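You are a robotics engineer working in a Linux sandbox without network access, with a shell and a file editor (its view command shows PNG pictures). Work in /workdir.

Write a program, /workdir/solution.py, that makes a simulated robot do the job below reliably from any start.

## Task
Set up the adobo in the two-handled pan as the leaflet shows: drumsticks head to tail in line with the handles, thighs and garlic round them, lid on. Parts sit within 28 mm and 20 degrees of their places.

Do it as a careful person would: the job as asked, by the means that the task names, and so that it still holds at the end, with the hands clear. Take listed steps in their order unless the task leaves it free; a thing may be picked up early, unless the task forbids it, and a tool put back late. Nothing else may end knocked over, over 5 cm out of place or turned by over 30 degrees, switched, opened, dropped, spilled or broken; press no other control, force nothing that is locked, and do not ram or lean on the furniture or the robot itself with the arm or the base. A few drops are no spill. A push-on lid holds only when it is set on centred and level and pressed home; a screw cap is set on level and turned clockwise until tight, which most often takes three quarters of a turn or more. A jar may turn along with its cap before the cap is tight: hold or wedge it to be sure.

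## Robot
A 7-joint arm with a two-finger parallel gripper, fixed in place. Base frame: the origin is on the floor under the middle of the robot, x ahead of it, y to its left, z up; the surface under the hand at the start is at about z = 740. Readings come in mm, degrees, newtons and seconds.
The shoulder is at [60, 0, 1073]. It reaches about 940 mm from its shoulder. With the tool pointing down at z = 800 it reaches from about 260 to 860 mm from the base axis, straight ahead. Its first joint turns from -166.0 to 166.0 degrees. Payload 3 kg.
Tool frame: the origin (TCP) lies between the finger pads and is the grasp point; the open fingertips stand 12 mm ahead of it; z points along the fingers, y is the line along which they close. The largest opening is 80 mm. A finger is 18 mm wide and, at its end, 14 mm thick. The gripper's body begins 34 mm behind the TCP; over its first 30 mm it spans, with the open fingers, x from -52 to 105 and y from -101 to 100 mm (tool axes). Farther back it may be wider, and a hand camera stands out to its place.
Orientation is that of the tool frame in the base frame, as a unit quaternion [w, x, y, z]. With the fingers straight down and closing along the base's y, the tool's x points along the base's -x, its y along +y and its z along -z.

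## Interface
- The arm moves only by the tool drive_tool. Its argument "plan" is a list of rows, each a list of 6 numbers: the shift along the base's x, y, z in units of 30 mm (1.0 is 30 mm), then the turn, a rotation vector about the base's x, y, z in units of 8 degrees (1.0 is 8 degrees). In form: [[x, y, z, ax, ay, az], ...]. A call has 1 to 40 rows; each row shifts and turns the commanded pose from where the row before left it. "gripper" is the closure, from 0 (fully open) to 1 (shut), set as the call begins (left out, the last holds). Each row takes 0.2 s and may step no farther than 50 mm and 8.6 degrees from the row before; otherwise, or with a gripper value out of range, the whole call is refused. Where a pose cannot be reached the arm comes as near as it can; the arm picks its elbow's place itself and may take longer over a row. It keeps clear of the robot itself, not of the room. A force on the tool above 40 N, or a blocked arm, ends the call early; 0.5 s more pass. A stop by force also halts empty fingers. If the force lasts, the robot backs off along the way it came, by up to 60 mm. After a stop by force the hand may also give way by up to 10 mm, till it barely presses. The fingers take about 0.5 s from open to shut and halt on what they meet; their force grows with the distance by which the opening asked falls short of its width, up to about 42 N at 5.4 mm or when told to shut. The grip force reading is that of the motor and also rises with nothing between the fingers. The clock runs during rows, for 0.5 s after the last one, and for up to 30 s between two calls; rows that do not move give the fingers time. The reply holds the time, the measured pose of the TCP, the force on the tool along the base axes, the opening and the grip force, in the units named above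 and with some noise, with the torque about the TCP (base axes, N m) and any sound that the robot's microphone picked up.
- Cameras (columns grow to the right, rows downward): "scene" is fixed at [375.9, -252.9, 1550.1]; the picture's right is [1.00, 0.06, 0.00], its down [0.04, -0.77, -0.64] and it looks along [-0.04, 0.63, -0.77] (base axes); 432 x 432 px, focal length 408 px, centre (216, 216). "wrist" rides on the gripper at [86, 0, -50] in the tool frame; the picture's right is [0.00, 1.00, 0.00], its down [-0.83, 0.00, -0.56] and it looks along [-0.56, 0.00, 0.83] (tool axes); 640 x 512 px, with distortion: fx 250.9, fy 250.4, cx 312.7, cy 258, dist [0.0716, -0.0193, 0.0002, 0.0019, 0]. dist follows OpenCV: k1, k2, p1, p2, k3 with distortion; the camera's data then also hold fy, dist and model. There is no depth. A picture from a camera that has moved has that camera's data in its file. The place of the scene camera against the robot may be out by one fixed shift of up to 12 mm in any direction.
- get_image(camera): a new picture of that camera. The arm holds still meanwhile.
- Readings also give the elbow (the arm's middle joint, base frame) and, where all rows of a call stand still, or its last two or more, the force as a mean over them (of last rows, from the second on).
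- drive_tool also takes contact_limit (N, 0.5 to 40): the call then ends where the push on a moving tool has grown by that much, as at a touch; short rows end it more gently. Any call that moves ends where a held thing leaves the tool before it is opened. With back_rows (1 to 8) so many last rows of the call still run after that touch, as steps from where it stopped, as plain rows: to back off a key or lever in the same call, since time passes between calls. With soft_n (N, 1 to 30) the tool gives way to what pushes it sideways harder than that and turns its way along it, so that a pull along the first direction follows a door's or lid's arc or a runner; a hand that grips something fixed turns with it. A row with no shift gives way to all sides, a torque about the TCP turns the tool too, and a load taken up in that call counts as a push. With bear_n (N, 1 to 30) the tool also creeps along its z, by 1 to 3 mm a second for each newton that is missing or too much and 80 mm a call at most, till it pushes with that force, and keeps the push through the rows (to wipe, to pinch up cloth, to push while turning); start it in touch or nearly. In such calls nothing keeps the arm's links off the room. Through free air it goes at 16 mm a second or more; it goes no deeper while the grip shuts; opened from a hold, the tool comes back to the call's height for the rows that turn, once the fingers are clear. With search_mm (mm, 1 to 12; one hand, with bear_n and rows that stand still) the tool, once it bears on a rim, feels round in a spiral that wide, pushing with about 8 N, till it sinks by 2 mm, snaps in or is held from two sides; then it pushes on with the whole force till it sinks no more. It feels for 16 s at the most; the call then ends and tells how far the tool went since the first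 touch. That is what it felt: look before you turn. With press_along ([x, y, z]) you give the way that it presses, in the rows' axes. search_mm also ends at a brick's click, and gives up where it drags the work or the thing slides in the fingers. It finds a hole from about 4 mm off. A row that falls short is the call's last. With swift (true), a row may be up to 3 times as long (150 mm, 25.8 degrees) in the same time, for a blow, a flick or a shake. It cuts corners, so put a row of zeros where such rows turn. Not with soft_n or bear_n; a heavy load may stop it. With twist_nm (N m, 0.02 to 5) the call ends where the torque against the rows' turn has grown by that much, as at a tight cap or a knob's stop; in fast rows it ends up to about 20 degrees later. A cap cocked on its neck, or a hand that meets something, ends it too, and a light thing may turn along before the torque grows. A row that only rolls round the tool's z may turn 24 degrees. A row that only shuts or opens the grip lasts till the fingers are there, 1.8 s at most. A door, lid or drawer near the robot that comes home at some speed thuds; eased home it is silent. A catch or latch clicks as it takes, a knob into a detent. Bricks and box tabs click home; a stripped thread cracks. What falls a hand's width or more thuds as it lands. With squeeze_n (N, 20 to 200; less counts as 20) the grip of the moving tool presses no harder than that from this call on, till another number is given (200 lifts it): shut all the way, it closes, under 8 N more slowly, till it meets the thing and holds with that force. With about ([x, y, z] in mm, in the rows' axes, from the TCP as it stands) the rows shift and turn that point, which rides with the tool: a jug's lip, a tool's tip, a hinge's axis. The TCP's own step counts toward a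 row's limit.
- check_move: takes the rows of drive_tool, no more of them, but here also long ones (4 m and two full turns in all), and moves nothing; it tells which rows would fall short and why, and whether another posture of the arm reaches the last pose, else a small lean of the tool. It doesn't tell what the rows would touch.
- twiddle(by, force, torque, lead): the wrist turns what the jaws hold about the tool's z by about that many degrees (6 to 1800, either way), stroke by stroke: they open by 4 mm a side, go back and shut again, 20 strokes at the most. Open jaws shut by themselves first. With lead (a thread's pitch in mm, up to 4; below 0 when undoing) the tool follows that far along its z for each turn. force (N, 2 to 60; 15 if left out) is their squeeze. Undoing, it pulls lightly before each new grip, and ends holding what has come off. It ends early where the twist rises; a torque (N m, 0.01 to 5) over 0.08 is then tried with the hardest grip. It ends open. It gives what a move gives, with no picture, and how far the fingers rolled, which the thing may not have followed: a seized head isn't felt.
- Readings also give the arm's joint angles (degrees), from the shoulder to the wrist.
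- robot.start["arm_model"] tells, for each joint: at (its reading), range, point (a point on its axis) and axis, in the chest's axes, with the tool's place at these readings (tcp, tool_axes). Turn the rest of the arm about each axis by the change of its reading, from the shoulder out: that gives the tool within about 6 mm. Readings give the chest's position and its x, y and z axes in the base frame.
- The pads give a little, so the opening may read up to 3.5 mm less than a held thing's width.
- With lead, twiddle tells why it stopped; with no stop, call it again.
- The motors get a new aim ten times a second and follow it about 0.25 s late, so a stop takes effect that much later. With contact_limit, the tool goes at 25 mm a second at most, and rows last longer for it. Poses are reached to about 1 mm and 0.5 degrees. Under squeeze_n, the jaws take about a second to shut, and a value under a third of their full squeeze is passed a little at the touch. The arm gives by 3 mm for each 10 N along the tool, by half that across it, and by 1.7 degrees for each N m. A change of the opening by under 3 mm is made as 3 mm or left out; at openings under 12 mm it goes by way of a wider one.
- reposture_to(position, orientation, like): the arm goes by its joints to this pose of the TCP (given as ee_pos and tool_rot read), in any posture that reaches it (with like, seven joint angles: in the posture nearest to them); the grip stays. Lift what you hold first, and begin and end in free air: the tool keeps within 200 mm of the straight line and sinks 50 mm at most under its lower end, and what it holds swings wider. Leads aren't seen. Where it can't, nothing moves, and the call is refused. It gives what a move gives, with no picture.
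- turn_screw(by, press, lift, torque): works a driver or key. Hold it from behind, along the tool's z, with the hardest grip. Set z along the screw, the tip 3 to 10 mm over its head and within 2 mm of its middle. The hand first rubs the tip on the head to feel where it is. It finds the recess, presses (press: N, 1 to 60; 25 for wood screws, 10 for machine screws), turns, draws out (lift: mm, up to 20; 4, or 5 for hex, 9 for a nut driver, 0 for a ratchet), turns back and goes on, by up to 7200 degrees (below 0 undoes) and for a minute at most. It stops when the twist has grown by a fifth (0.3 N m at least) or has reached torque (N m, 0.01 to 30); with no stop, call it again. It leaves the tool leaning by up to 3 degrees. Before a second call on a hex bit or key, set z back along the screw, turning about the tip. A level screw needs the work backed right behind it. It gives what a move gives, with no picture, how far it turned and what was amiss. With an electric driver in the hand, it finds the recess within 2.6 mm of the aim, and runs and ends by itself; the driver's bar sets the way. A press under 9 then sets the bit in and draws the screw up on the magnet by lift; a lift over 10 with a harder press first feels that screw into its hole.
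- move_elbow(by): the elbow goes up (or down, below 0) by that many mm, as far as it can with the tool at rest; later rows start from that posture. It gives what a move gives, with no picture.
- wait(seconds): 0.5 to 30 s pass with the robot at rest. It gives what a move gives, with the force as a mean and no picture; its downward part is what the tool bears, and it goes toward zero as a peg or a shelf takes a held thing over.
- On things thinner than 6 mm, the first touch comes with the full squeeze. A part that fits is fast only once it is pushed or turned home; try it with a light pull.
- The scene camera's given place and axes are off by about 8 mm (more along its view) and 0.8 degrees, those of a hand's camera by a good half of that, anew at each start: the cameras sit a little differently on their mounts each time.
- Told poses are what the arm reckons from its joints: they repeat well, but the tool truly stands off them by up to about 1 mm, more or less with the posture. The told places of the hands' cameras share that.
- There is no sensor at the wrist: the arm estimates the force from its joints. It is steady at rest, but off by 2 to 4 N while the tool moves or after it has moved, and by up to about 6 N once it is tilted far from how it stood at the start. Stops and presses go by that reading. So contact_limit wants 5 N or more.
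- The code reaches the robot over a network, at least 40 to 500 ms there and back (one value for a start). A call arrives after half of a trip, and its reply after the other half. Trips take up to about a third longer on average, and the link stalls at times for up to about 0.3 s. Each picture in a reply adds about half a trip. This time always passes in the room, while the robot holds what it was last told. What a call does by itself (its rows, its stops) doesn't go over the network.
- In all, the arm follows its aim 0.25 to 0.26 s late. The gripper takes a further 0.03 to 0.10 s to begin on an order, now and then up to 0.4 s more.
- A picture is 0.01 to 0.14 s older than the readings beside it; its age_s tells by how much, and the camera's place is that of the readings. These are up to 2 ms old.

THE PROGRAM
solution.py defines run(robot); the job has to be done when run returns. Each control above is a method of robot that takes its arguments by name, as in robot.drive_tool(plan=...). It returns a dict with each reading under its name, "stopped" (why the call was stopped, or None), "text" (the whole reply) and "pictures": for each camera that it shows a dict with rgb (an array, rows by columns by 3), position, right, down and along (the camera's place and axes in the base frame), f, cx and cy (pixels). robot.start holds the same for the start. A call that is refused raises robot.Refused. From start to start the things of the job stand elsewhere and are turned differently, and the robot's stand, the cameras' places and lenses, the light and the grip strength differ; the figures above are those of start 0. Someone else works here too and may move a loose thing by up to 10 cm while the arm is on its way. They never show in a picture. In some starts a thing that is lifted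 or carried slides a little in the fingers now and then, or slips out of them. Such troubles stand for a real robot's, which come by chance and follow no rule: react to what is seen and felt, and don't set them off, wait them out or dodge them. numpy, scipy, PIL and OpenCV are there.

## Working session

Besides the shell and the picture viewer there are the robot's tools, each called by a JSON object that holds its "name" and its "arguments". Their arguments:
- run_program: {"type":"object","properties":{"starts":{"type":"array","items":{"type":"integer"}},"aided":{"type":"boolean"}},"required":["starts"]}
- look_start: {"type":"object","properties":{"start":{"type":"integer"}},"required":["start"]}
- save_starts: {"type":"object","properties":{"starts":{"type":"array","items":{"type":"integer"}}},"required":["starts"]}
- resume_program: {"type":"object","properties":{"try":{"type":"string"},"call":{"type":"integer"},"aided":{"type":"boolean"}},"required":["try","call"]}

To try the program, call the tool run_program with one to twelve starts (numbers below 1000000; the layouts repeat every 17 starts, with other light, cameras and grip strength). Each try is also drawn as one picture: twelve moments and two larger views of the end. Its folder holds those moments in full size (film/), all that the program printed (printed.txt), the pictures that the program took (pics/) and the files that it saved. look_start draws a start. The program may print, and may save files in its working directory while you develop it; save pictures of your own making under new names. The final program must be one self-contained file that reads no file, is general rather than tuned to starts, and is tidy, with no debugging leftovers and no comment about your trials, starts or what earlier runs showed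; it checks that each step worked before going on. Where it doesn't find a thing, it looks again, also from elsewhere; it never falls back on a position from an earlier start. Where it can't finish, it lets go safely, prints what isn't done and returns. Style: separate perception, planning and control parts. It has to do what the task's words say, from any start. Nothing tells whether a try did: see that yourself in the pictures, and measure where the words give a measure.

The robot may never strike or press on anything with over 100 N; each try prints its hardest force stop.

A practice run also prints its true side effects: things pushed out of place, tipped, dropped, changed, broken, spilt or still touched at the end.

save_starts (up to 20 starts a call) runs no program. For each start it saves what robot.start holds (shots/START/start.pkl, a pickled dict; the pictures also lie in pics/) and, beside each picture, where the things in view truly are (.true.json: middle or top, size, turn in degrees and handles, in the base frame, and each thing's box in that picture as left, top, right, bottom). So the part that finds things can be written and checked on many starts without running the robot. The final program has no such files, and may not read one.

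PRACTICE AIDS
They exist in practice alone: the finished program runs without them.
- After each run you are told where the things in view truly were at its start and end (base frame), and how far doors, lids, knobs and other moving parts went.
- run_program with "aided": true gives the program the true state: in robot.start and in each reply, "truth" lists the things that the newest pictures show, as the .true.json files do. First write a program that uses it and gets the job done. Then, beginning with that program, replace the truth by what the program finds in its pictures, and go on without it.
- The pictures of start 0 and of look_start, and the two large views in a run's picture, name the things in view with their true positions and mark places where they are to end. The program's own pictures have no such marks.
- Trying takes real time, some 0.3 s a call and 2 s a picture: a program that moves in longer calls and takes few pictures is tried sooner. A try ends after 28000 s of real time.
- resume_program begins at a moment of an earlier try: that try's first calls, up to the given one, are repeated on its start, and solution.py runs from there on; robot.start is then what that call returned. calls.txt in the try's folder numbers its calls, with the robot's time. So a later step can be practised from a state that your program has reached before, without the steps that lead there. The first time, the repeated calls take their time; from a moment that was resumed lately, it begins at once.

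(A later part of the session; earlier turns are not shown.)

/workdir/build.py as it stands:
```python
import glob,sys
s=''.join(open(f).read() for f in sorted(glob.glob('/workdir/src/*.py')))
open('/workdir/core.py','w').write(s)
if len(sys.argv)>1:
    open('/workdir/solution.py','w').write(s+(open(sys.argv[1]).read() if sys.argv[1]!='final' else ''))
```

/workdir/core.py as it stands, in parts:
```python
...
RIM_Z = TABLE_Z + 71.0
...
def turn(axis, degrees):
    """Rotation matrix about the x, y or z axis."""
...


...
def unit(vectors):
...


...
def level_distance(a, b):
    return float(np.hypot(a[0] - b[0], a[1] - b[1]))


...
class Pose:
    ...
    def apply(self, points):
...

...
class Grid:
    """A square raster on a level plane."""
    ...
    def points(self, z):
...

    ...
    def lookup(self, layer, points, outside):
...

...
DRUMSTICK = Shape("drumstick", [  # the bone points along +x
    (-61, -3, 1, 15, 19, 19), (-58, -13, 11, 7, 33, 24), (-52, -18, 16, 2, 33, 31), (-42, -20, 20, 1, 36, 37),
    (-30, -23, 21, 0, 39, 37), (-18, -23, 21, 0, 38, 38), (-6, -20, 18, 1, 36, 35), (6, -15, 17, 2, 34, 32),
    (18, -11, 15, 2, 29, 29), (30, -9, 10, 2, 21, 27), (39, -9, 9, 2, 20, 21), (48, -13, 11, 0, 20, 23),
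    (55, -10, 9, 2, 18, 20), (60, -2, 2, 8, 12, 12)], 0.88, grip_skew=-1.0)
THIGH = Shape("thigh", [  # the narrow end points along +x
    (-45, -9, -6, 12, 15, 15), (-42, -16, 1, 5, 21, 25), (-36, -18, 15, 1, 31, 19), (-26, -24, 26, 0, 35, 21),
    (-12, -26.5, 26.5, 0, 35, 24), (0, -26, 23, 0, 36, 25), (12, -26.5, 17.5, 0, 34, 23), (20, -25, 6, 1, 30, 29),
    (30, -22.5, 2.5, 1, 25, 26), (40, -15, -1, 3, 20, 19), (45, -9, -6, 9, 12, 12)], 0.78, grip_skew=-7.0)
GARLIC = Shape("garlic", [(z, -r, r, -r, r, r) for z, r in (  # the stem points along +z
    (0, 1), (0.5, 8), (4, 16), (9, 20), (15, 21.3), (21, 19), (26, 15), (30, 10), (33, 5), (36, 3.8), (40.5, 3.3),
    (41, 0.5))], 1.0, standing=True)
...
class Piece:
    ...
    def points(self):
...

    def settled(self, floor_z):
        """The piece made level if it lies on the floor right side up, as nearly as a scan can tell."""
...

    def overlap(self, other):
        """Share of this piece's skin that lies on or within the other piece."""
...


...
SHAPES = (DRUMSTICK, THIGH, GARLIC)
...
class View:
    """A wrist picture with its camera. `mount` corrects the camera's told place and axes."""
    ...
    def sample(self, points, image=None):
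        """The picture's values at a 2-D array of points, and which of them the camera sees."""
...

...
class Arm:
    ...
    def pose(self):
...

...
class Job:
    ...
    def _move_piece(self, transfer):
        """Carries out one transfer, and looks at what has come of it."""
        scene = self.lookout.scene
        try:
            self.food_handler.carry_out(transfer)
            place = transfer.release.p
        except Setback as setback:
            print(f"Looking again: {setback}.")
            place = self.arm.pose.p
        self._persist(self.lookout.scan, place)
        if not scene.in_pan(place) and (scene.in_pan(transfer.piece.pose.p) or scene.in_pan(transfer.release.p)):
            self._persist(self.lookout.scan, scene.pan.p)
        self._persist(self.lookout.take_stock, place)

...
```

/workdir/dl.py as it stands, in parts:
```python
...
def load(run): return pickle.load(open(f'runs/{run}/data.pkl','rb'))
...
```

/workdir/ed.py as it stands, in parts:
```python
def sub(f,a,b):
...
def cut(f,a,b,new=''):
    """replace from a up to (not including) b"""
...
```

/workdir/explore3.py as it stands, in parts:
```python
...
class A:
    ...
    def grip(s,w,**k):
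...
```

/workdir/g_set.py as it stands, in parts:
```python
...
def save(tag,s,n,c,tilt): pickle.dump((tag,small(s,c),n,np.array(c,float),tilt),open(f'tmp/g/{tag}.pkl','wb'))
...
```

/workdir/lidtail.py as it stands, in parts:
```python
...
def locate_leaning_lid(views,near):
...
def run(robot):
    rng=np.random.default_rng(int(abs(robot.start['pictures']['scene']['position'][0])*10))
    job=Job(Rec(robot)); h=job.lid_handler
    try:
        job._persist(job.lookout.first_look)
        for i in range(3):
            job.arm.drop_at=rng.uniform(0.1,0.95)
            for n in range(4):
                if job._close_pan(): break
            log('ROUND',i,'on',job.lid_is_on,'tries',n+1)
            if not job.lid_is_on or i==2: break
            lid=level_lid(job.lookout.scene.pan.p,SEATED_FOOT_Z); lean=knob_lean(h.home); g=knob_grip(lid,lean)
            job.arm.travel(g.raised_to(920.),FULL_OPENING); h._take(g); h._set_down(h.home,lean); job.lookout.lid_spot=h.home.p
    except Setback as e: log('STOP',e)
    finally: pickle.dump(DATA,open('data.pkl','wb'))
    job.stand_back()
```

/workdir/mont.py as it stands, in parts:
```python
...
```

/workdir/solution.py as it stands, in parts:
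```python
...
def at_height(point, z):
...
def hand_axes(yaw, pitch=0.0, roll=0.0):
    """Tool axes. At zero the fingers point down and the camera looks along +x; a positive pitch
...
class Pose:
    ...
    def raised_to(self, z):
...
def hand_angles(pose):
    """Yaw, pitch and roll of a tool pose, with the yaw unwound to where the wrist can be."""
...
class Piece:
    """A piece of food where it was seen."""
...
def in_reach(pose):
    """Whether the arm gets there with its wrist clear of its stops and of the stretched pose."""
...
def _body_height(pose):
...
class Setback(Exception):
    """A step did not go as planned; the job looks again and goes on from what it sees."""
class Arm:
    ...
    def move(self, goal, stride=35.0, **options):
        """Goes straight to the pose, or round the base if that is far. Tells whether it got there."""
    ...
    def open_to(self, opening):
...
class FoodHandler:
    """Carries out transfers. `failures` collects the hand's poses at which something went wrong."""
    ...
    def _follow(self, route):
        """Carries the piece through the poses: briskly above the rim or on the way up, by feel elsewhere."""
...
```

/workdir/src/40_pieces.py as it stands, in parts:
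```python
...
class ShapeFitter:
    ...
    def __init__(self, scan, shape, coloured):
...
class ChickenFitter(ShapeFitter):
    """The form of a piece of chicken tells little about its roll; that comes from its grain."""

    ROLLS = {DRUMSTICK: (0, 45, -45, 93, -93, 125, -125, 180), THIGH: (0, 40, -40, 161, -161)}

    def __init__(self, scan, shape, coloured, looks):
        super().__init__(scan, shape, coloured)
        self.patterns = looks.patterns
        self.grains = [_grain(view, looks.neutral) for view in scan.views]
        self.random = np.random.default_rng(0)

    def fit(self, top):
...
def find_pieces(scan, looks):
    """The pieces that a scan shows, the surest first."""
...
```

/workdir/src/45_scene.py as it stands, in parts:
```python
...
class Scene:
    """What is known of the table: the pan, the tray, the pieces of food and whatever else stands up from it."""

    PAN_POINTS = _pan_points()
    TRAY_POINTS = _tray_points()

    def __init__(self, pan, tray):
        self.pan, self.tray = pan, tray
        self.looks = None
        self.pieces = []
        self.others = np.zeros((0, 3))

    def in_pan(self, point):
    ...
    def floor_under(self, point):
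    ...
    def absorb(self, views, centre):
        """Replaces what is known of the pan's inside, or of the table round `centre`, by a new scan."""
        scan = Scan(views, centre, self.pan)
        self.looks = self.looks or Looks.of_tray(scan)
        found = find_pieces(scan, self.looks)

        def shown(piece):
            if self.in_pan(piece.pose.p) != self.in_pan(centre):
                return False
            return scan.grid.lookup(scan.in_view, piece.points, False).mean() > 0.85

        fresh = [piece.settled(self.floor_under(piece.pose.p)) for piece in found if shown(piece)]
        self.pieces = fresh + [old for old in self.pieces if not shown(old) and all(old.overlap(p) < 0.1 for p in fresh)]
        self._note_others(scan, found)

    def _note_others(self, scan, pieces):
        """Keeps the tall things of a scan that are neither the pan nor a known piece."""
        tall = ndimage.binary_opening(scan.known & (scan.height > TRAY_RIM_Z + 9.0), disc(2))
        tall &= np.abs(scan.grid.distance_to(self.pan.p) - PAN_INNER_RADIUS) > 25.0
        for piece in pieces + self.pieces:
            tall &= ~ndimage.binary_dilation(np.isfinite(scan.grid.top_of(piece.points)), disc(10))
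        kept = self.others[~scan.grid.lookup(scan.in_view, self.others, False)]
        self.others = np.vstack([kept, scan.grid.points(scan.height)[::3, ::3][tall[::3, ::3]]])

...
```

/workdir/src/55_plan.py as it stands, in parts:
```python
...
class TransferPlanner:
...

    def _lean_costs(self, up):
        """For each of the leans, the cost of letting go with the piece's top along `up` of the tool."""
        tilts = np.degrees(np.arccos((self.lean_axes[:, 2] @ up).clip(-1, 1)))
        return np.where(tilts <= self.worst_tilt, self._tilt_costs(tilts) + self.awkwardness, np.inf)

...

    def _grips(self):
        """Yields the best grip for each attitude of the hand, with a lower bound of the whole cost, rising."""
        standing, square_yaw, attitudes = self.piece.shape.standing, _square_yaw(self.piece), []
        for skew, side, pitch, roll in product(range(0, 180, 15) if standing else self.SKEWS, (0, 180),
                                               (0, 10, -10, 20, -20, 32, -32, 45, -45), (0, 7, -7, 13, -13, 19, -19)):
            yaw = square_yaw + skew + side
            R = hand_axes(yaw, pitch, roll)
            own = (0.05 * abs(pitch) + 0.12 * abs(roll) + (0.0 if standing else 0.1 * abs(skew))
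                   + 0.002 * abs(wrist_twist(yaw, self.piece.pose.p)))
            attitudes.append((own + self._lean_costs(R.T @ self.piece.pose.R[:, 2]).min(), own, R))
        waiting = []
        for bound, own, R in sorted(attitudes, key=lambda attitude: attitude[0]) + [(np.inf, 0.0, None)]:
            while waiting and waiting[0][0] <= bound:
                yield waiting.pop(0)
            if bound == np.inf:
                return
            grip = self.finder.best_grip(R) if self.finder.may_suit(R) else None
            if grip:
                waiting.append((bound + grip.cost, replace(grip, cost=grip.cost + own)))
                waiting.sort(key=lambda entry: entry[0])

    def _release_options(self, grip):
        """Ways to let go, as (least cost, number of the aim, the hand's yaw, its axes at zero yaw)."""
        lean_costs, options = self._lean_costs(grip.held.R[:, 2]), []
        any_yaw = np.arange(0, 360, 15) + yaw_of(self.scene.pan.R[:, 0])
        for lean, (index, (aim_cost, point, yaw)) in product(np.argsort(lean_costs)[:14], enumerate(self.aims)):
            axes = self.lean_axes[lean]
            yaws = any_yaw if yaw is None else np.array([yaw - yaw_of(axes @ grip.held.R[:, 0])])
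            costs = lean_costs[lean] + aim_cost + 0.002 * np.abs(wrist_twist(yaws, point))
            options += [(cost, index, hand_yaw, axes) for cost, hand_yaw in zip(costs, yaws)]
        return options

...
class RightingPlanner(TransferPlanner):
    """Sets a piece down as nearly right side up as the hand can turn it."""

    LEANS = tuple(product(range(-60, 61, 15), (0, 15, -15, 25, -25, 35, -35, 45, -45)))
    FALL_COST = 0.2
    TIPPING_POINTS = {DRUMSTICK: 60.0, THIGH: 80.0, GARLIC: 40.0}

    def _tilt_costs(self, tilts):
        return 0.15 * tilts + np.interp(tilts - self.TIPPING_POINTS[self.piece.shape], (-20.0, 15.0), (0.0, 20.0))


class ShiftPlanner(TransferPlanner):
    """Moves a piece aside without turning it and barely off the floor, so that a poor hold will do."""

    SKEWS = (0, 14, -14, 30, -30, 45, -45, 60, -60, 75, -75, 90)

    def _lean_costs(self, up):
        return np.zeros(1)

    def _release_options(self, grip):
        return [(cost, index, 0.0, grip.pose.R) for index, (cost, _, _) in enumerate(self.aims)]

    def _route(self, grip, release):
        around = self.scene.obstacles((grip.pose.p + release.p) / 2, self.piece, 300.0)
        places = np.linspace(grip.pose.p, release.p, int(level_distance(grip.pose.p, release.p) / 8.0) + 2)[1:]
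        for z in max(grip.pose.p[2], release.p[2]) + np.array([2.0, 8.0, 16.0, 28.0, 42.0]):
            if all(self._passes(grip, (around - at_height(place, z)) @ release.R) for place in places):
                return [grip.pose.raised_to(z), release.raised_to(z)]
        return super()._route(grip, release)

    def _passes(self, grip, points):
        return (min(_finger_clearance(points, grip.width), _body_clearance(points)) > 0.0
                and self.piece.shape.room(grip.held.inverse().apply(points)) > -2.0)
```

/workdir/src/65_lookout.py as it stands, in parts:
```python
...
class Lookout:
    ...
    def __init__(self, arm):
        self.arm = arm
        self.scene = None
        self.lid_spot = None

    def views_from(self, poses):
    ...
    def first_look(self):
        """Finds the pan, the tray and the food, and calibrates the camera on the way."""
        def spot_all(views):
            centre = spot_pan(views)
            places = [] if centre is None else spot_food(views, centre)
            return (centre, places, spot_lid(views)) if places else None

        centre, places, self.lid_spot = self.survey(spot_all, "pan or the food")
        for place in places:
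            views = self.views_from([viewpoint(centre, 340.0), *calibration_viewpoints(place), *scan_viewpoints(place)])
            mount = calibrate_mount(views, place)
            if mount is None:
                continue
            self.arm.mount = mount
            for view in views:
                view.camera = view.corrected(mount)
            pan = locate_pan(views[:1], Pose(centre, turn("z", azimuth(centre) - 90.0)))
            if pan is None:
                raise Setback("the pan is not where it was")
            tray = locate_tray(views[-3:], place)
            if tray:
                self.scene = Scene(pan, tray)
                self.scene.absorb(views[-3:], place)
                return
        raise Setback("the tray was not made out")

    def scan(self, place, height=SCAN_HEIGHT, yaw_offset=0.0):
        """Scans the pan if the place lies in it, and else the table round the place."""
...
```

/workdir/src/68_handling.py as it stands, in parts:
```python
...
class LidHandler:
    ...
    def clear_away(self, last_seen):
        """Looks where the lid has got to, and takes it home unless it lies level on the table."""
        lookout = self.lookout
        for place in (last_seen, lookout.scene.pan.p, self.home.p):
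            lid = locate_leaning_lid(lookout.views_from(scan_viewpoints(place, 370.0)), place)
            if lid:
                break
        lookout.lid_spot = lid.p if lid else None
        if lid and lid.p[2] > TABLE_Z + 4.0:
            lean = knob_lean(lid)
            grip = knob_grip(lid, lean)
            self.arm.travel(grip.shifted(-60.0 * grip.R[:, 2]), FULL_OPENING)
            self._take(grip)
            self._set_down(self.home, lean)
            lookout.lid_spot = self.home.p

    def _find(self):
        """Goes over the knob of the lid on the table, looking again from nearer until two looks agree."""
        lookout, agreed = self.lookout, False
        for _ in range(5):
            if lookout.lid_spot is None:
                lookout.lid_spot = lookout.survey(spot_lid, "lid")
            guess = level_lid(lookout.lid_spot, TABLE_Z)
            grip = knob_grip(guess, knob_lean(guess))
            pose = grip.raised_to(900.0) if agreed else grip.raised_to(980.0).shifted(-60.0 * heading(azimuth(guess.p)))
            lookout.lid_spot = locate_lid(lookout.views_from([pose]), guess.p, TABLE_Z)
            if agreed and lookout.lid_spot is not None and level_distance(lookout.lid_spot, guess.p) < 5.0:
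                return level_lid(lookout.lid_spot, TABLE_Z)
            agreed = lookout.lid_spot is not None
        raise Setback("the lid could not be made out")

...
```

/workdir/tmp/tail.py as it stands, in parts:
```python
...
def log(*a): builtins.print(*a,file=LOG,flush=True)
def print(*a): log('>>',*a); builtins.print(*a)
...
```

```bash
cd /workdir; cat > t_basin.py <<'EOF'
from core import *
import pickle,glob
n=3000; k=np.arange(n)+.5; z=1-2*k/n; U=np.column_stack([np.sqrt(1-z*z)*np.cos(2.399963*k),np.sqrt(1-z*z)*np.sin(2.399963*k),z])
nb=cKDTree(U).query(U,9)[1]
from PIL import Image
ims=[]
for s in SHAPES:
    h=-((s.points-s.balance)@U.T).min(0)
    nxt=nb[np.arange(n),((h[nb]-h[:,None])/np.maximum(np.linalg.norm(U[nb]-U[:,None],axis=-1),1e-6)).argmin(1)]
    for _ in range(10): nxt=nxt[nxt]
    print(s.name,s.balance.round(1))
    for r in np.unique(nxt):
        if (nxt==r).mean()>0.01: print('   ',U[r].round(2),'tilt',round(np.degrees(np.arccos(U[r,2]))),'h',h[r].round(1),'share',(nxt==r).mean().round(2))
    up=U[nxt,2]>0.9
    for az in range(0,360,30):
        t=np.arange(0,180,2); d=np.column_stack([np.sin(np.radians(t))*np.cos(np.radians(az)),np.sin(np.radians(t))*np.sin(np.radians(az)),np.cos(np.radians(t))])
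        print(az,t[np.argmin(up[cKDTree(U).query(d)[1]])],end=' | ')
    print()
# observed rest states
import collections
for name in ('drumstick','thigh','garlic'):
    c=collections.Counter()
    for f in glob.glob('runs/009*/data.pkl')+glob.glob('runs/011*/data.pkl')+glob.glob('runs/015*/data.pkl')+glob.glob('runs/018*/data.pkl'):
        D=pickle.load(open(f,'rb')); S=set()
        for d in D:
            if 'scan' in d['tag']:
                for t in d['truth'] or []:
                    if name in t['name'] and t['tilt']>10: S.add((t['tilt']//4*4,round(t['centre'][2]),round(t['centre'][0]/20)))
        for s_ in S: c[s_[:2]]+=1
    print(name,sorted(c.items()))
EOF
python3 t_basin.py
```

```text
drumstick [-13.   -0.3  -1.6]
    [0.01 0.02 1.  ] tilt 1 h 17.6 share 0.06
    [ 0.02 -0.13  0.99] tilt 7 h 17.9 share 0.04
    [-0.01  0.29  0.96] tilt 17 h 18.3 share 0.13
    [-0.   -0.32  0.95] tilt 19 h 18.1 share 0.02
    [-0.02 -0.46  0.89] tilt 28 h 18.6 share 0.11
    [-0.07  0.86  0.51] tilt 59 h 21.3 share 0.05
    [-0.1  -0.93  0.36] tilt 69 h 20.3 share 0.02
    [-0.12 -0.97  0.21] tilt 78 h 20.5 share 0.01
    [-0.1   0.98  0.17] tilt 80 h 21.8 share 0.1
    [-0.13 -0.99  0.05] tilt 87 h 20.4 share 0.03
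    [-0.15 -0.98 -0.1 ] tilt 96 h 20.7 share 0.02
    [-0.18 -0.93 -0.32] tilt 109 h 20.8 share 0.02
    [-0.21  0.84 -0.5 ] tilt 120 h 22.0 share 0.02
    [-0.2  -0.82 -0.53] tilt 122 h 20.9 share 0.06
    [-0.24  0.73 -0.64] tilt 130 h 21.7 share 0.03
    [-0.21  0.02 -0.98] tilt 168 h 19.4 share 0.28
0 90 | 30 78 | 60 68 | 90 60 | 120 60 | 150 76 | 180 84 | 210 38 | 240 28 | 270 28 | 300 34 | 330 50 | 
thigh [-4.5 -2.6 -1.7]
    [0.01 0.02 1.  ] tilt 1 h 14.5 share 0.52
    [ 0.01 -0.25 -0.97] tilt 166 h 16.0 share 0.48
0 90 | 30 98 | 60 120 | 90 118 | 120 112 | 150 104 | 180 88 | 210 84 | 240 78 | 270 76 | 300 80 | 330 78 | 
garlic [-0.  -0.  -5.1]
    [0.01 0.02 1.  ] tilt 1 h 15.3 share 0.48
    [-0.7  -0.33 -0.63] tilt 129 h 18.5 share 0.02
    [-0.17 -0.76 -0.63] tilt 129 h 18.5 share 0.01
    [ 0.63  0.45 -0.63] tilt 129 h 18.5 share 0.02
    [ 0.5  -0.59 -0.63] tilt 129 h 18.5 share 0.02
    [-0.55 -0.55 -0.63] tilt 129 h 18.5 share 0.03
    [ 0.1  -0.77 -0.64] tilt 129 h 18.5 share 0.04
    [ 0.44  0.63 -0.64] tilt 129 h 18.5 share 0.03
    [ 0.67 -0.38 -0.64] tilt 130 h 18.6 share 0.03
    [-0.32 -0.7  -0.64] tilt 130 h 18.5 share 0.03
    [ 0.71  0.3  -0.64] tilt 130 h 18.5 share 0.01
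    [ 0.36 -0.68 -0.64] tilt 130 h 18.4 share 0.02
    [ 0.76 -0.13 -0.64] tilt 130 h 18.5 share 0.02
    [-0.76 -0.01 -0.64] tilt 130 h 18.4 share 0.02
    [ 0.75  0.14 -0.65] tilt 130 h 18.4 share 0.04
    [-0.65  0.4  -0.65] tilt 130 h 18.4 share 0.02
    [-0.74  0.16 -0.65] tilt 131 h 18.4 share 0.03
    [ 0.09  0.75 -0.66] tilt 131 h 18.4 share 0.05
    [-0.54  0.53 -0.66] tilt 131 h 18.4 share 0.02
    [-0.17  0.73 -0.66] tilt 131 h 18.4 share 0.03
    [-0.41  0.63 -0.67] tilt 132 h 18.4 share 0.03
0 90 | 30 92 | 60 86 | 90 90 | 120 88 | 150 90 | 180 88 | 210 86 | 240 88 | 270 86 | 300 88 | 330 88 | 
drumstick [((8, 769), 1), ((12, 767), 1), ((12, 769), 1), ((16, 766), 1), ((16, 768), 1), ((44, 791), 1), ((48, 794), 1), ((52, 797), 1), ((56, 765), 2), ((72, 765), 1), ((76, 765), 1), ((168, 759), 7)]
thigh [((12, 764), 1), ((24, 761), 1), ((60, 798), 1), ((92, 770), 1), ((120, 768), 1), ((136, 770), 1), ((160, 757), 4), ((160, 758), 3), ((164, 758), 2), ((164, 759), 2), ((168, 759), 1)]
garlic [((32, 790), 1), ((36, 788), 1), ((40, 769), 1), ((44, 769), 1), ((56, 768), 1), ((64, 767), 3), ((68, 767), 1), ((100, 764), 1), ((108, 762), 7), ((132, 760), 1)]
```

```bash
cd /workdir; cat dl.py; cat > t_bright.py <<'EOF'
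from core import *
import pickle,glob,sys
from dl import *
for f in sorted(glob.glob('runs/014*/data.pkl')+glob.glob('runs/016*/data.pkl')+glob.glob('runs/018*/data.pkl')+glob.glob('runs/013*/data.pkl')):
    D=pickle.load(open(f,'rb'))
    S=[d for d in D if d['tag']=='scan']
    def V(d): return View(d['pic'],Pose(*d['tool']),d['w'],S[-1]['mount'])
    v=V(S[0]); g=Grid(S[0]['centre'],150,3.); c,seen=v.sample(g.points(744.)); white=np.percentile(c[seen].min(1),85)
    P=[d for d in S if np.hypot(*(d['centre']-d['pan'][0])[:2])<5][-1]; v=V(P); pan=Pose(*P['pan'])
    def br(p,r=9):
        c,seen=v.sample(Grid(p,r,1.).points(p[2])); return np.median(c.mean(-1))
    a=[br(pan.apply((x,0,775.))) for x in (-103,103)]
    L=[d for d in D if d['tag']=='lid'][-1]; v=V(L); k=br(pan.apply((0,0,866.)),12)
    print(f.split('/')[1],int(white),np.round(np.array(a)/white,2),round(k/white,2))
EOF
python3 t_bright.py
```

```text
import pickle,os,glob,numpy as np,cv2,core
from core import *
from mont import mont
SH={s.name:s for s in SHAPES}
def load(run): return pickle.load(open(f'runs/{run}/data.pkl','rb'))
def view(D,i): 
    d=D[i]; return View(d['pic'],Pose(*d['tool']),d['w'],D[-1]['mount'])
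def scan(D,i): return Scan([view(D,k) for k in range(i,i+3)],D[i]['centre'],Pose(*D[i]['pan']))
def tr(T,n): return [t for t in T if n in t['name']]
def hmap(s):
    c=cv2.applyColorMap(np.uint8(np.clip((s.height-734)*3,0,255)),cv2.COLORMAP_JET); c[~s.known]//=3; return c
013_start36 195 [0.63 0.69] 0.31
013_start37 195 [0.84 0.96] 0.29
013_start38 207 [0.75 0.85] 0.28
013_start39 199 [0.84 0.96] 0.26
013_start40 170 [0.57 0.72] 0.36
013_start41 228 [0.82 0.86] 0.21
013_start42 217 [0.57 1.04] 0.23
013_start43 254 [0.81 0.91] 0.27
013_start44 181 [0.73 0.91] 0.23
013_start45 211 [0.76 1.09] 0.29
013_start46 175 [0.67 0.2 ] 0.29
013_start47 166 [0.58 1.24] 0.2
014_start48 209 [0.78 0.95] 0.23
014_start49 180 [1.11 1.17] 0.34
014_start50 217 [0.78 0.83] 0.23
014_start51 220 [0.77 0.91] 0.2
014_start52 229 [0.6  0.88] 0.23
014_start53 216 [0.42 1.04] 0.24
014_start54 224 [0.67 0.83] 0.22
014_start55 178 [0.74 1.11] 0.32
014_start56 200 [0.58 0.75] 0.22
014_start57 164 [0.74 0.98] 0.34
014_start58 198 [0.52 0.71] 0.2
014_start59 176 [0.79 0.78] 0.35
016_start68 194 [0.43 0.86] 0.15
016_start69 187 [0.99 1.12] 0.34
016_start70 207 [0.87 1.07] 0.3
016_start71 180 [0.92 1.12] 0.32
018_start62 211 [0.65 0.82] 0.28
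018_start66 225 [0.83 0.21] 0.28
018_start67 186 [0.73 0.8 ] 0.26
018_start76 178 [0.85 0.93] 0.22
018_start77 222 [0.57 0.91] 0.18
018_start78 171 [0.58 1.  ] 0.22
```

```bash
cd /workdir; cat ed.py; cat t_plan.py | head -40; grep "^scan" runs/018_start62/log.txt | cut -c1-330 | sed -n '3,6p'
```

```text
def sub(f,a,b):
    f='/workdir/'+f; s=open(f).read(); assert s.count(a)==1,(f,a,s.count(a)); open(f,'w').write(s.replace(a,b))
def cut(f,a,b,new=''):
    """replace from a up to (not including) b"""
    f='/workdir/'+f; s=open(f).read(); assert s.count(a)==1,(f,a,s.count(a)); i=s.index(a); j=s.index(b,i+len(a)) if b else len(s); open(f,'w').write(s[:i]+new+s[j:])
"""offline planner check on constructed scenes"""
from dl import *
import time,sys
def pc(shape,frame,x,y,yaw,roll=0,floor=FLOOR_Z):
    R=frame.R@turn('z',yaw)@turn('x',roll); return Piece(shape,Pose(at_height(frame.apply((x,y,0)),floor-(shape.points@R[2]).min()),R))
def base(px=404,py=473,yaw=-42,tx=594,ty=248,tyaw=-46):
    return Scene(Pose(np.array([px,py,0.]),turn('z',yaw)),Pose(np.array([tx,ty,0.]),turn('z',tyaw)))
def show(sc,tag=''):
    ch=Chooser(sc,[]); t0=time.time(); t=ch.next_transfer()
    if not t: print(tag,'NONE',f'{time.time()-t0:.0f}s'); return
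    slot=[k.place for k,v in ch.goes.items() if v]; g=t.grip; end=t.release@g.held; loc=t.piece.pose.inverse()@g.pose
    print(tag,t.piece.shape.name[0],f't{t.piece.tilt:.0f}',slot or ('tray' if len(t.route)==3 else f'shift+{t.route[0].p[2]-g.pose.p[2]:.0f}'),f'c{t.cost:.1f} g{g.cost:.1f}',np.int32(loc.p.round()),'skew',round(wrap(2*(hand_angles(g.pose)[0]-yaw_of(t.piece.pose.R[:,0])))/2),np.int32(hand_angles(g.pose)[1:].round()),'>',np.int32(hand_angles(t.release)[1:].round()),f'd{level_distance(end.p,t.piece.pose.p):.0f} z{end.p[2]:.0f} t{Piece(None,end).tilt:.0f} {time.time()-t0:.0f}s'); return t
def placed(sc,n): return [pc(s.shape,sc.pan,*s.aim,s.yaw) for s in LEAFLET[:n]]
def tray_pieces(sc): return [pc(DRUMSTICK,sc.tray,-35,y,0) for y in (-122,-48,26)]+[pc(THIGH,sc.tray,x,99,90) for x in (-45,45)]+[pc(GARLIC,sc.tray,70,y,0) for y in (-110,-20)]
if __name__=='__main__':
    sc=base(); sc.pieces=tray_pieces(sc)
    for k in range(9):
        t=show(sc,'normal')
        if not t: break
        sc.forget(t.piece); sc.pieces.append(Piece(t.piece.shape,(t.release@t.grip.held).raised_to(FLOOR_Z+t.piece.shape.rest_height)).settled(FLOOR_Z))
    for ang,r,yaw in ((-25,172,75),(10,165,100),(0,160,90),(-40,175,20)):
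        sc=base(); sc.pieces=placed(sc,2)+tray_pieces(sc)[3:]+[pc(DRUMSTICK,sc.pan,*(r*heading(ang))[:2],yaw,0,TABLE_Z)]; show(sc,f'outer {ang}')
    sc=base(); sc.pieces=placed(sc,4)+tray_pieces(sc)[5:]+[pc(THIGH,sc.pan,90,-45,51,161)]
    for k in range(9):
        t=show(sc,'66'); sc.forget(t.piece); e=t.release@t.grip.held; sc.pieces.append(Piece(t.piece.shape,e.raised_to(FLOOR_Z-(t.piece.shape.points@e.R[2]).min())).settled(FLOOR_Z))
    for sh,n,rolls in ((GARLIC,5,(65,110)),(THIGH,3,(161,)),(DRUMSTICK,2,(93,171))):
        for roll in rolls:
            for yaw in (0,90,180,270):
                sc=base(); sc.pieces=placed(sc,n)+tray_pieces(sc)[n+1+(sh is not DRUMSTICK):]+[pc(sh,sc.tray,-10,-50,yaw,roll)]; show(sc,f'yaw{yaw}')
scan 13 call 42 pan [506.2 193.2] -92.4 others 19 3s 
scan 16 call 48 [ 503. -118.] [506.2 193.2] -92.4 others 0 17s d(460,-80,763 y-95 t0 m0.79) d(533,-84,763 y-94 t0 m0.78) d(416,44,759 y162 t0 m0.75) g(504,-192,764 y0 t0 m0.79) g(392,-183,764 y0 t0 m0.78) t(601,-168,760 y-1 t0 m0.73) t(606,-78,760 y-3 t0 m0.71)
scan 20 call 66 pan [506.2 193.2] -92.4 others 0 7s d[8,-9,763 y-86 t0 m0.73 fit0.42]
scan 24 call 85 [502. -66.] [506.2 193.2] -92.4 others 0 13s d(512,-97,763 y-73 t0 m0.72) d(415,44,759 y160 t0 m0.68) g(388,-183,764 y0 t0 m0.72) g(503,-192,764 y0 t0 m0.62) t(608,-79,760 y-2 t0 m0.68) t(600,-168,760 y-1 t0 m0.60)
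```

```bash
cd /workdir; python3 - <<'EOF'
from dl import *
D=load('018_start62')
from PIL import Image
ims=[D[i]['pic']['rgb'] for i in (16,24)]
Image.fromarray(np.hstack(ims)).save('tmp/a.png')
EOF
```

```text
(no output)
```

View /workdir/tmp/a.png

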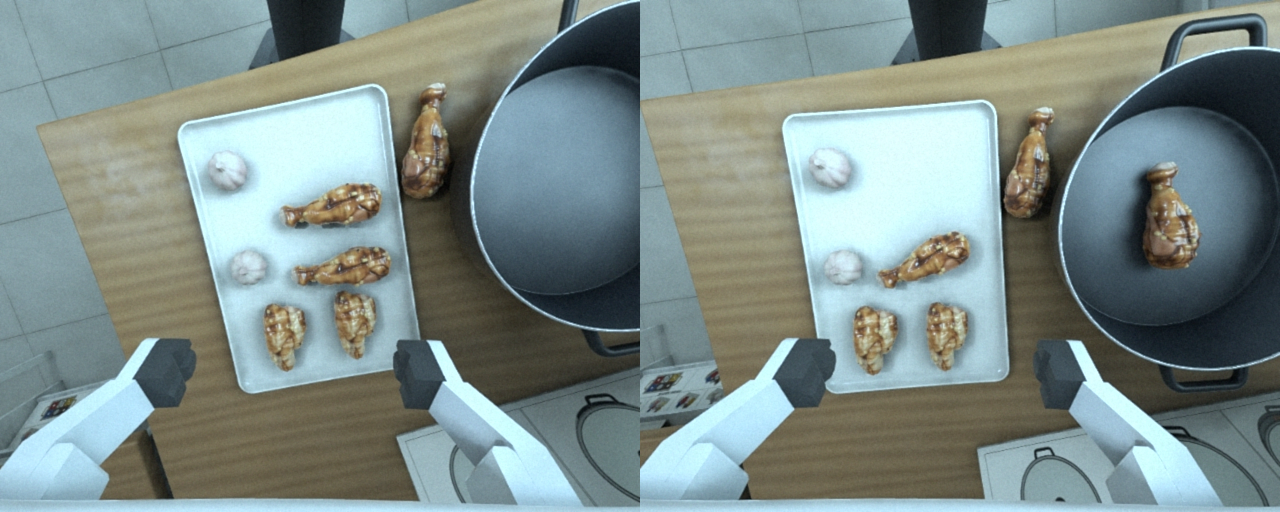

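```bash
cd /workdir; grep -H "not where\|slipped" runs/01[2-8]*/log.txt | cut -c6-110 | sort | uniq -c; grep -H "left the tool" runs/01[2-8]*/log.txt | sed -E 's/; the commanded pose is now the measured one//' | cut -c6-140
```

```text
      1 012_start34/log.txt:>> Looking again: the garlic is not where it was.
      1 012_start35/log.txt:>> Looking again: the garlic is not where it was.
      3 013_start36/log.txt:>> Looking again: the garlic is not where it was.
      4 013_start37/log.txt:>> Looking again: the garlic is not where it was.
      1 013_start38/log.txt:>> Looking again: the garlic is not where it was.
      1 013_start40/log.txt:>> Looking again: the garlic is not where it was.
      2 013_start42/log.txt:>> Looking again: the garlic is not where it was.
      4 013_start44/log.txt:>> Looking again: the garlic is not where it was.
      8 013_start46/log.txt:>> Looking again: the garlic is not where it was.
      1 013_start47/log.txt:>> Looking again: the garlic is not where it was.
      1 014_start55/log.txt:>> Looking again: what the hand held has slipped out of it.
      4 015_start66/log.txt:>> Looking again: what the hand held has slipped out of it.
      1 017_start72/log.txt:>> Looking again: what the hand held has slipped out of it.
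      1 017_start75/log.txt:>> Looking again: what the hand held has slipped out of it.
      1 018_start66/log.txt:>> Looking again: what the hand held has slipped out of it.
      1 018_start67/log.txt:>> Looking again: what the hand held has slipped out of it.
014_start55/log.txt:   ! 75 stopped in row 5: the held thing left the tool [460.7, 280.4, 852.7] [0.9, 1.5, 0.5] 25.6 [38.6, 13.0, -3.4
015_start66/log.txt:   ! 145 stopped in row 4: the held thing left the tool [361.7, 471.7, 796.5] [1.1, -2.1, -0.4] 8.3 [76.6, 33.2, -1
015_start66/log.txt:   ! 188 stopped in row 4: the held thing left the tool [354.3, 467.5, 797.1] [1.5, -0.7, -0.8] 1.6 [74.1, 30.2, -1
015_start66/log.txt:   ! 208 stopped in row 3: the held thing left the tool [350.5, 465.9, 797.4] [1.0, -1.3, -0.4] 4.7 [75.5, 29.9, -1
015_start66/log.txt:   ! 228 stopped in row 4: the held thing left the tool [347.0, 463.2, 799.4] [2.6, -1.7, -1.8] 6.0 [77.0, 29.4, -1
017_start72/log.txt:   ! 65 stopped in row 9: the held thing left the tool [-3.2, 698.7, 885.1] [0.0, 0.1, 0.0] 0.0 [69.0, 44.0, 32.6, 
017_start75/log.txt:   ! 26 stopped in row 6: the held thing left the tool [98.2, 809.6, 868.4] [0.8, -0.5, 0.4] 0.0 [73.8, 58.6, 21.4,
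018_start66/log.txt:   ! 172 stopped in row 4: the held thing left the tool [346.4, 591.2, 784.7] [1.5, -0.5, 6.3] 16.1 [72.7, 42.3, -7
018_start67/log.txt:   ! 272 stopped in row 5: the held thing left the tool [110.9, 791.9, 859.4] [-1.2, -0.9, -0.1] 0.0 [86.4, 56.0, -
018_start76/log.txt:   ! 267 stopped in row 1: the held thing left the tool [487.5, 296.0, 772.1] [0.7, -2.8, 1.0] 0.0 [15.5, 30.0, 16.
```

```bash
cd /workdir; python3 - <<'EOF'
from ed import *
sub('src/40_pieces.py',"THIGH: (0, 40, -40, 161, -161)}","THIGH: (0, 40, -40, 100, -100, 161, -161)}")
# the scene knows the lid's place; phantoms and retention
sub('src/45_scene.py','''    def __init__(self, pan, tray):
        self.pan, self.tray = pan, tray
''','''    def __init__(self, pan, tray, lid_spot):
        self.pan, self.tray, self.lid_spot = pan, tray, lid_spot
''')
sub('src/45_scene.py','''"""What is known of the table: the pan, the tray, the pieces of food and whatever else stands up from it."""''',
'''"""What is known of the table: the pan, the tray, roughly the lid, the food and whatever else stands up from it."""''')
cut('src/45_scene.py','''        found = find_pieces(scan, self.looks)
''','''    def _note_others''','''        found = [piece for piece in find_pieces(scan, self.looks) if self._may_lie_at(piece.pose.p)]

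        def shown(piece, within):
            return (self.in_pan(piece.pose.p) == self.in_pan(centre) and level_distance(piece.pose.p, centre) < within
                    and scan.grid.lookup(scan.in_view, piece.points, False).mean() > 0.85)

        fresh = [piece.settled(self.floor_under(piece.pose.p)) for piece in found if shown(piece, np.inf)]
        self.pieces = fresh + [old for old in self.pieces
                               if not shown(old, 160.0) and all(old.overlap(piece) < 0.1 for piece in fresh)]
        self._note_others(scan, found)

    def _may_lie_at(self, point):
        """Rules out the lid's knob and the leaflet's drawings, which can pass for garlic."""
        return point[2] < RIM_Z and (self.lid_spot is None or level_distance(point, self.lid_spot) > 60.0)

''')
sub('src/65_lookout.py','''        self.lid_spot = None
''','')
sub('src/65_lookout.py','centre, places, self.lid_spot =','centre, places, lid_spot =')
sub('src/65_lookout.py','Scene(pan, tray)','Scene(pan, tray, lid_spot)')
s=open('src/68_handling.py').read().replace('lookout.lid_spot','scene.lid_spot')
s=s.replace('''        lookout = self.lookout
        for place in (last_seen, lookout.scene.pan.p, self.home.p):
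            lid = locate_leaning_lid(lookout.views_from(''','''        scene = self.lookout.scene
        for place in (last_seen, scene.pan.p, self.home.p):
            lid = locate_leaning_lid(self.lookout.views_from(''').replace('lookout, agreed = self.lookout, False','lookout, scene, agreed = self.lookout, self.lookout.scene, False')
open('src/68_handling.py','w').write(s)
sub('lidtail.py','job.lookout.lid_spot','job.lookout.scene.lid_spot')
sub('t_plan.py',"turn('z',tyaw)))","turn('z',tyaw)),None)")
# direction-aware tipping
cut('src/55_plan.py','''    def _lean_costs(self, up):
        """For each''','''    def _grips(self):''','''    def _lean_costs(self, held):
        """For each of the leans, the cost of letting go of the piece with these axes in the tool frame."""
        ups = self.lean_axes[:, 2] @ held
        tilts = np.degrees(np.arccos(ups[:, 2].clip(-1, 1)))
        return np.where(tilts <= self.worst_tilt, self._tilt_costs(tilts, ups) + self.awkwardness, np.inf)

    def _tilt_costs(self, tilts, ups):
        return 0.08 * tilts

''')
sub('src/55_plan.py','self._lean_costs(R.T @ self.piece.pose.R[:, 2])','self._lean_costs(R.T @ self.piece.pose.R)')
sub('src/55_plan.py','self._lean_costs(grip.held.R[:, 2])','self._lean_costs(grip.held.R)')
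sub('src/55_plan.py','''    def _lean_costs(self, up):
        return np.zeros(1)''','''    def _lean_costs(self, held):
        return np.zeros(1)''')
cut('src/55_plan.py','''    TIPPING_POINTS =''','''

class ShiftPlanner''','''    TIPPING_POINTS = {DRUMSTICK: (45.0, 88.0), THIGH: (55.0, 88.0), GARLIC: (38.0, 38.0)}   # sideways, end over end

    def _tilt_costs(self, tilts, ups):
        tipping = np.interp(np.abs(unit(ups[:, :2])[:, 0]), (0.7, 1.0), self.TIPPING_POINTS[self.piece.shape])
        return 0.1 * tilts + np.interp(tilts - tipping, (-20.0, 10.0, 60.0), (0.0, 25.0, 35.0))
''')
EOF
python3 build.py; head -30 t_fit.py; timeout 560 python3 t_plan.py
```

```text
from devlib import *
import time,sys
KIND={'k':DRUMSTICK,'h':THIGH,'d':GARLIC}
def draw(s,pcs,scale=2):
    im=cv2.resize(np.uint8(s.colour[...,::-1]),None,fx=scale,fy=scale,interpolation=cv2.INTER_CUBIC)
    f=lambda X:np.int32(((X[...,:2]-s.grid.origin)/s.grid.cell+.5)*scale)
    for p in pcs:
        m=np.zeros(im.shape[:2],np.uint8); u=f(p.pose.apply(p.shape.skin)); u=u[((u>=0)&(u<len(m))).all(1)]; m[u[:,1],u[:,0]]=1; m=cv2.morphologyEx(m,cv2.MORPH_CLOSE,disc(3))
        cv2.drawContours(im,cv2.findContours(m,0,1)[0],-1,{'d':(0,255,0),'t':(255,255,0),'g':(255,0,255)}[p.shape.name[0]],1)
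        cv2.line(im,f(p.pose.p),f(p.pose.apply([0,0,25])),(0,0,255),2)
    return im[::-1].copy()
def compare(s,T,pcs,rows,tag):
    used=set()
    for t in tr(T,'chicken')+tr(T,'garlic'):
        sh=KIND[t['name'][-1]]; d=level_distance(t['centre'],s.grid.centre)
        c=[p for p in pcs if level_distance(p.pose.p,t['centre'])<22 and abs(p.pose.p[2]-t['centre'][2])<15]
        if not c:
            if d<170: print(tag,'MISSED',sh.name,round(d),t['tilt'],t['centre'])
            continue
        p=min(c,key=lambda p:level_distance(p.pose.p,t['centre'])); used.add(p)
        ey=wrap(yaw_of(p.pose.R[:,0])-t['yaw']) if not sh.standing else 0
        row=(sh.name,t['tilt'],p.tilt,*(p.pose.p-t['centre']),ey,p.match,d); 
        if p.shape is not sh: print(tag,'WRONG',p.shape.name,sh.name,np.round(row[1:],1),round(p.match,2)); continue
        rows.append(row)
        if d<170 and (abs(p.tilt-t['tilt'])>(14 if t['tilt']<10 else 30) or abs(ey)>10 or np.hypot(*row[3:5])>7): print(tag,'off',sh.name,np.round(row[1:7]),round(p.match,2))
    for p in pcs:
        if p not in used: print(tag,'FALSE',p.shape.name,p.pose.p.round(),round(p.match,2),round(level_distance(p.pose.p,s.grid.centre)))
def summary(rows):
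    for n in ('drumstick','thigh','garlic'):
        for up in (True,False):
normal d t0 [(0, 0)] c0.9 g0.6 [-13   1   1] skew -1 [0 0] > [0 0] d295 z765 t0 2s
normal d t0 [(-50, 0)] c2.7 g0.3 [-17  -1   1] skew -1 [0 0] > [ 0 -5] d324 z773 t5 4s
normal d t0 shift+4 c5.3 g4.4 [-33  -4   4] skew 13 [0 0] > [0 0] d30 z765 t0 7s
normal d t0 [(50, 0)] c2.7 g0.3 [-17  -1   1] skew -1 [0 0] > [0 5] d186 z773 t5 2s
normal t t0 [(0, 92)] c5.7 g0.4 [-8 -1  0] skew -7 [0 0] > [0 0] d255 z804 t0 7s
normal t t0 [(0, -92)] c5.4 g0.2 [-8 -1  0] skew -7 [0 0] > [0 0] d373 z804 t0 4s
normal g t0 [(-100, 0)] c2.1 g0.2 [-2 -1 -2] skew -59 [0 0] > [0 0] d482 z784 t0 26s
normal g t0 [(100, 0)] c2.2 g0.2 [-2 -1 -2] skew -59 [0 0] > [0 0] d265 z784 t0 13s
normal NONE 0s
outer -25 d t0 shift+14 c15.6 g13.3 [-25  -3  13] skew 44 [10  7] > [10  7] d84 z765 t0 7s
outer 10 d t0 shift+16 c18.6 g14.7 [-26  -6  12] skew 44 [20  7] > [20  7] d119 z773 t0 6s
outer 0 d t0 shift+14 c20.2 g17.1 [-29  -9  11] skew 44 [20  7] > [20  7] d117 z765 t0 7s
outer -40 d t0 shift+13 c12.6 g9.9 [-15  -2   3] skew -31 [-45   0] > [-45   0] d103 z765 t0 7s
66 d t0 tray c3.6 g1.6 [-25  -1   1] skew -1 [0 0] > [0 0] d274 z765 t0 4s
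66 d t0 tray c4.8 g1.9 [-13  -2   7] skew -1 [ 0 -7] > [0 0] d337 z765 t7 5s
66 t t161 shift+44 c17.5 g13.1 [-18   2 -11] skew 67 [-10  -7] > [-10  -7] d128 z766 t161 7s
66 t t161 tray c45.9 g6.2 [ 8 -1 -6] skew 14 [-32  13] > [ 60 -45] d370 z841 t72 7s
66 d t0 [(0, 0)] c1.1 g0.2 [-17  -1   1] skew -1 [0 0] > [0 0] d288 z765 t0 0s
66 d t0 [(-50, 0)] c3.2 g0.2 [-17  -1   1] skew -1 [0 0] > [0 0] d330 z791 t0 2s
66 t t72 [(0, -92)] c13.7 g6.4 [-8  0  0] skew 12 [-45 -19] > [ 10 -10] d378 z803 t21 1s
66 t t21 [(0, -92)] c10.3 g5.7 [-7 -3  6] skew -21 [-10  13] > [-20   0] d0 z789 t7 3s
66 g t0 [(-100, 0)] c2.1 g0.2 [-2 -1 -2] skew -59 [0 0] > [0 0] d482 z784 t0 29s
yaw0 g t65 [(-100, 0)] c7.0 g0.7 [-1  3 -8] skew -60 [10  0] > [-30  16] d392 z797 t23 2s
yaw90 g t65 [(-100, 0)] c4.9 g1.2 [ 0  0 -5] skew -75 [20  0] > [-30  10] d392 z778 t14 14s
yaw180 g t65 [(-100, 0)] c5.3 g2.3 [ 0  1 -3] skew -90 [-45   0] > [10  5] d392 z781 t11 14s
yaw270 g t65 [(-100, 0)] c5.2 g0.7 [ 0  0 -5] skew -75 [10  0] > [-30  10] d392 z779 t24 14s
yaw0 g t110 tray c27.0 g1.9 [ 2  3 -6] skew -60 [20  7] > [-60  45] d10 z806 t27 2s
yaw90 g t110 tray c20.0 g2.8 [ 1  4 -9] skew 60 [20 13] > [-60 -45] d10 z810 t18 2s
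yaw180 g t110 tray c20.2 g3.0 [ 1  4 -9] skew 60 [20 13] > [-60 -45] d10 z810 t18 3s
yaw270 g t110 tray c20.2 g2.9 [-1  4 -9] skew -60 [ 20 -13] > [-60  45] d10 z810 t18 2s
yaw0 t t161 tray c36.8 g4.5 [-15  -1   0] skew -7 [-45   0] > [60 35] d126 z828 t67 3s
yaw90 t t161 tray c41.8 g5.7 [ 0  1 -5] skew -7 [-45  -7] > [ 60 -25] d126 z840 t72 6s
yaw180 t t161 tray c42.7 g4.6 [-5  2 -6] skew -7 [-45   0] > [ 60 -15] d126 z840 t73 2s
yaw270 t t161 tray c36.1 g2.4 [-10  -1  -1] skew 7 [-45   0] > [60 45] d126 z839 t61 1s
yaw0 d t93 tray c22.0 g3.0 [-17   1   0] skew 0 [-32   7] > [ 30 -35] d29 z810 t56 2s
yaw90 d t93 tray c21.9 g3.0 [-15   4   1] skew 0 [-32   7] > [ 30 -35] d29 z807 t56 3s
yaw180 d t93 tray c21.9 g2.9 [-17   1   0] skew 0 [-32   7] > [ 30 -35] d29 z810 t56 4s
yaw270 d t93 tray c20.6 g4.9 [-16   5   0] skew 0 [-32 -19] > [15 35] d29 z788 t40 4s
yaw0 d t171 tray c39.5 g5.3 [-22   1  -5] skew -13 [-45  -7] > [60 35] d29 z824 t67 3s
yaw90 d t171 tray c52.8 g4.4 [-11   2  -4] skew -6 [-32   7] > [60  0] d29 z845 t87 3s
yaw180 d t171 tray c49.7 g2.4 [-21   0  -8] skew 1 [-32   0] > [60  0] d29 z811 t88 2s
yaw270 d t171 tray c38.3 g2.6 [-22   0  -5] skew 1 [-45   0] > [60 15] d29 z817 t73 2s
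```

```bash
cd /workdir; cat > fliptail.py <<'EOF'

# ---- practice harness: lets pieces tumble back onto the tray to exercise the righting ----
_bring=FoodHandler._bring
def bring(s,t):
    arm=s.arm
    if not hasattr(arm,'rng'): arm.rng=np.random.default_rng(int(abs(arm.robot.start['pictures']['scene']['position'][0])*10)); arm.left=dict(drumstick=1,thigh=2,garlic=1)
    n=t.piece.shape.name
    if arm.left[n] and arm.rng.random()<0.6 and t.piece.tilt<10 and not s.scene.in_pan(t.grip.pose.p) and s.scene.in_pan(t.release.p):
        y=hand_angles(t.grip.pose)[0]
        for _ in range(30):
            g=Pose(at_height(t.grip.pose.p,845.),hand_axes(y,arm.rng.uniform(-65,50),arm.rng.choice([-1,1])*arm.rng.uniform(20,50)))
            if in_reach(g) and _body_height(g)>32 and g.R[2,2]>-0.6: break
        else: return _bring(s,t)
        arm.left[n]-=1
        s._follow(t.route[:2]); arm.move(g.raised_to(870.),20.); arm.move(g,20.); arm.open_to(arm.opening+12); log('DROP',n,hand_angles(g).round())
        raise Setback('dropped for practice')
    e=t.release@t.grip.held
    if Piece(None,e).tilt>24: log('   TRUTH planned up',e.R[2].round(2),'from',t.piece.pose.R[2].round(2))
    _bring(s,t)
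FoodHandler._bring=bring
EOF
sed -n '/^_abs2=/,$p' droptail.py >> fliptail.py; cat devtail.py fliptail.py > tmp/tail.py; python3 build.py tmp/tail.py; python3 -c "import ast;ast.parse(open('solution.py').read())"
```

```text
(no output)
```

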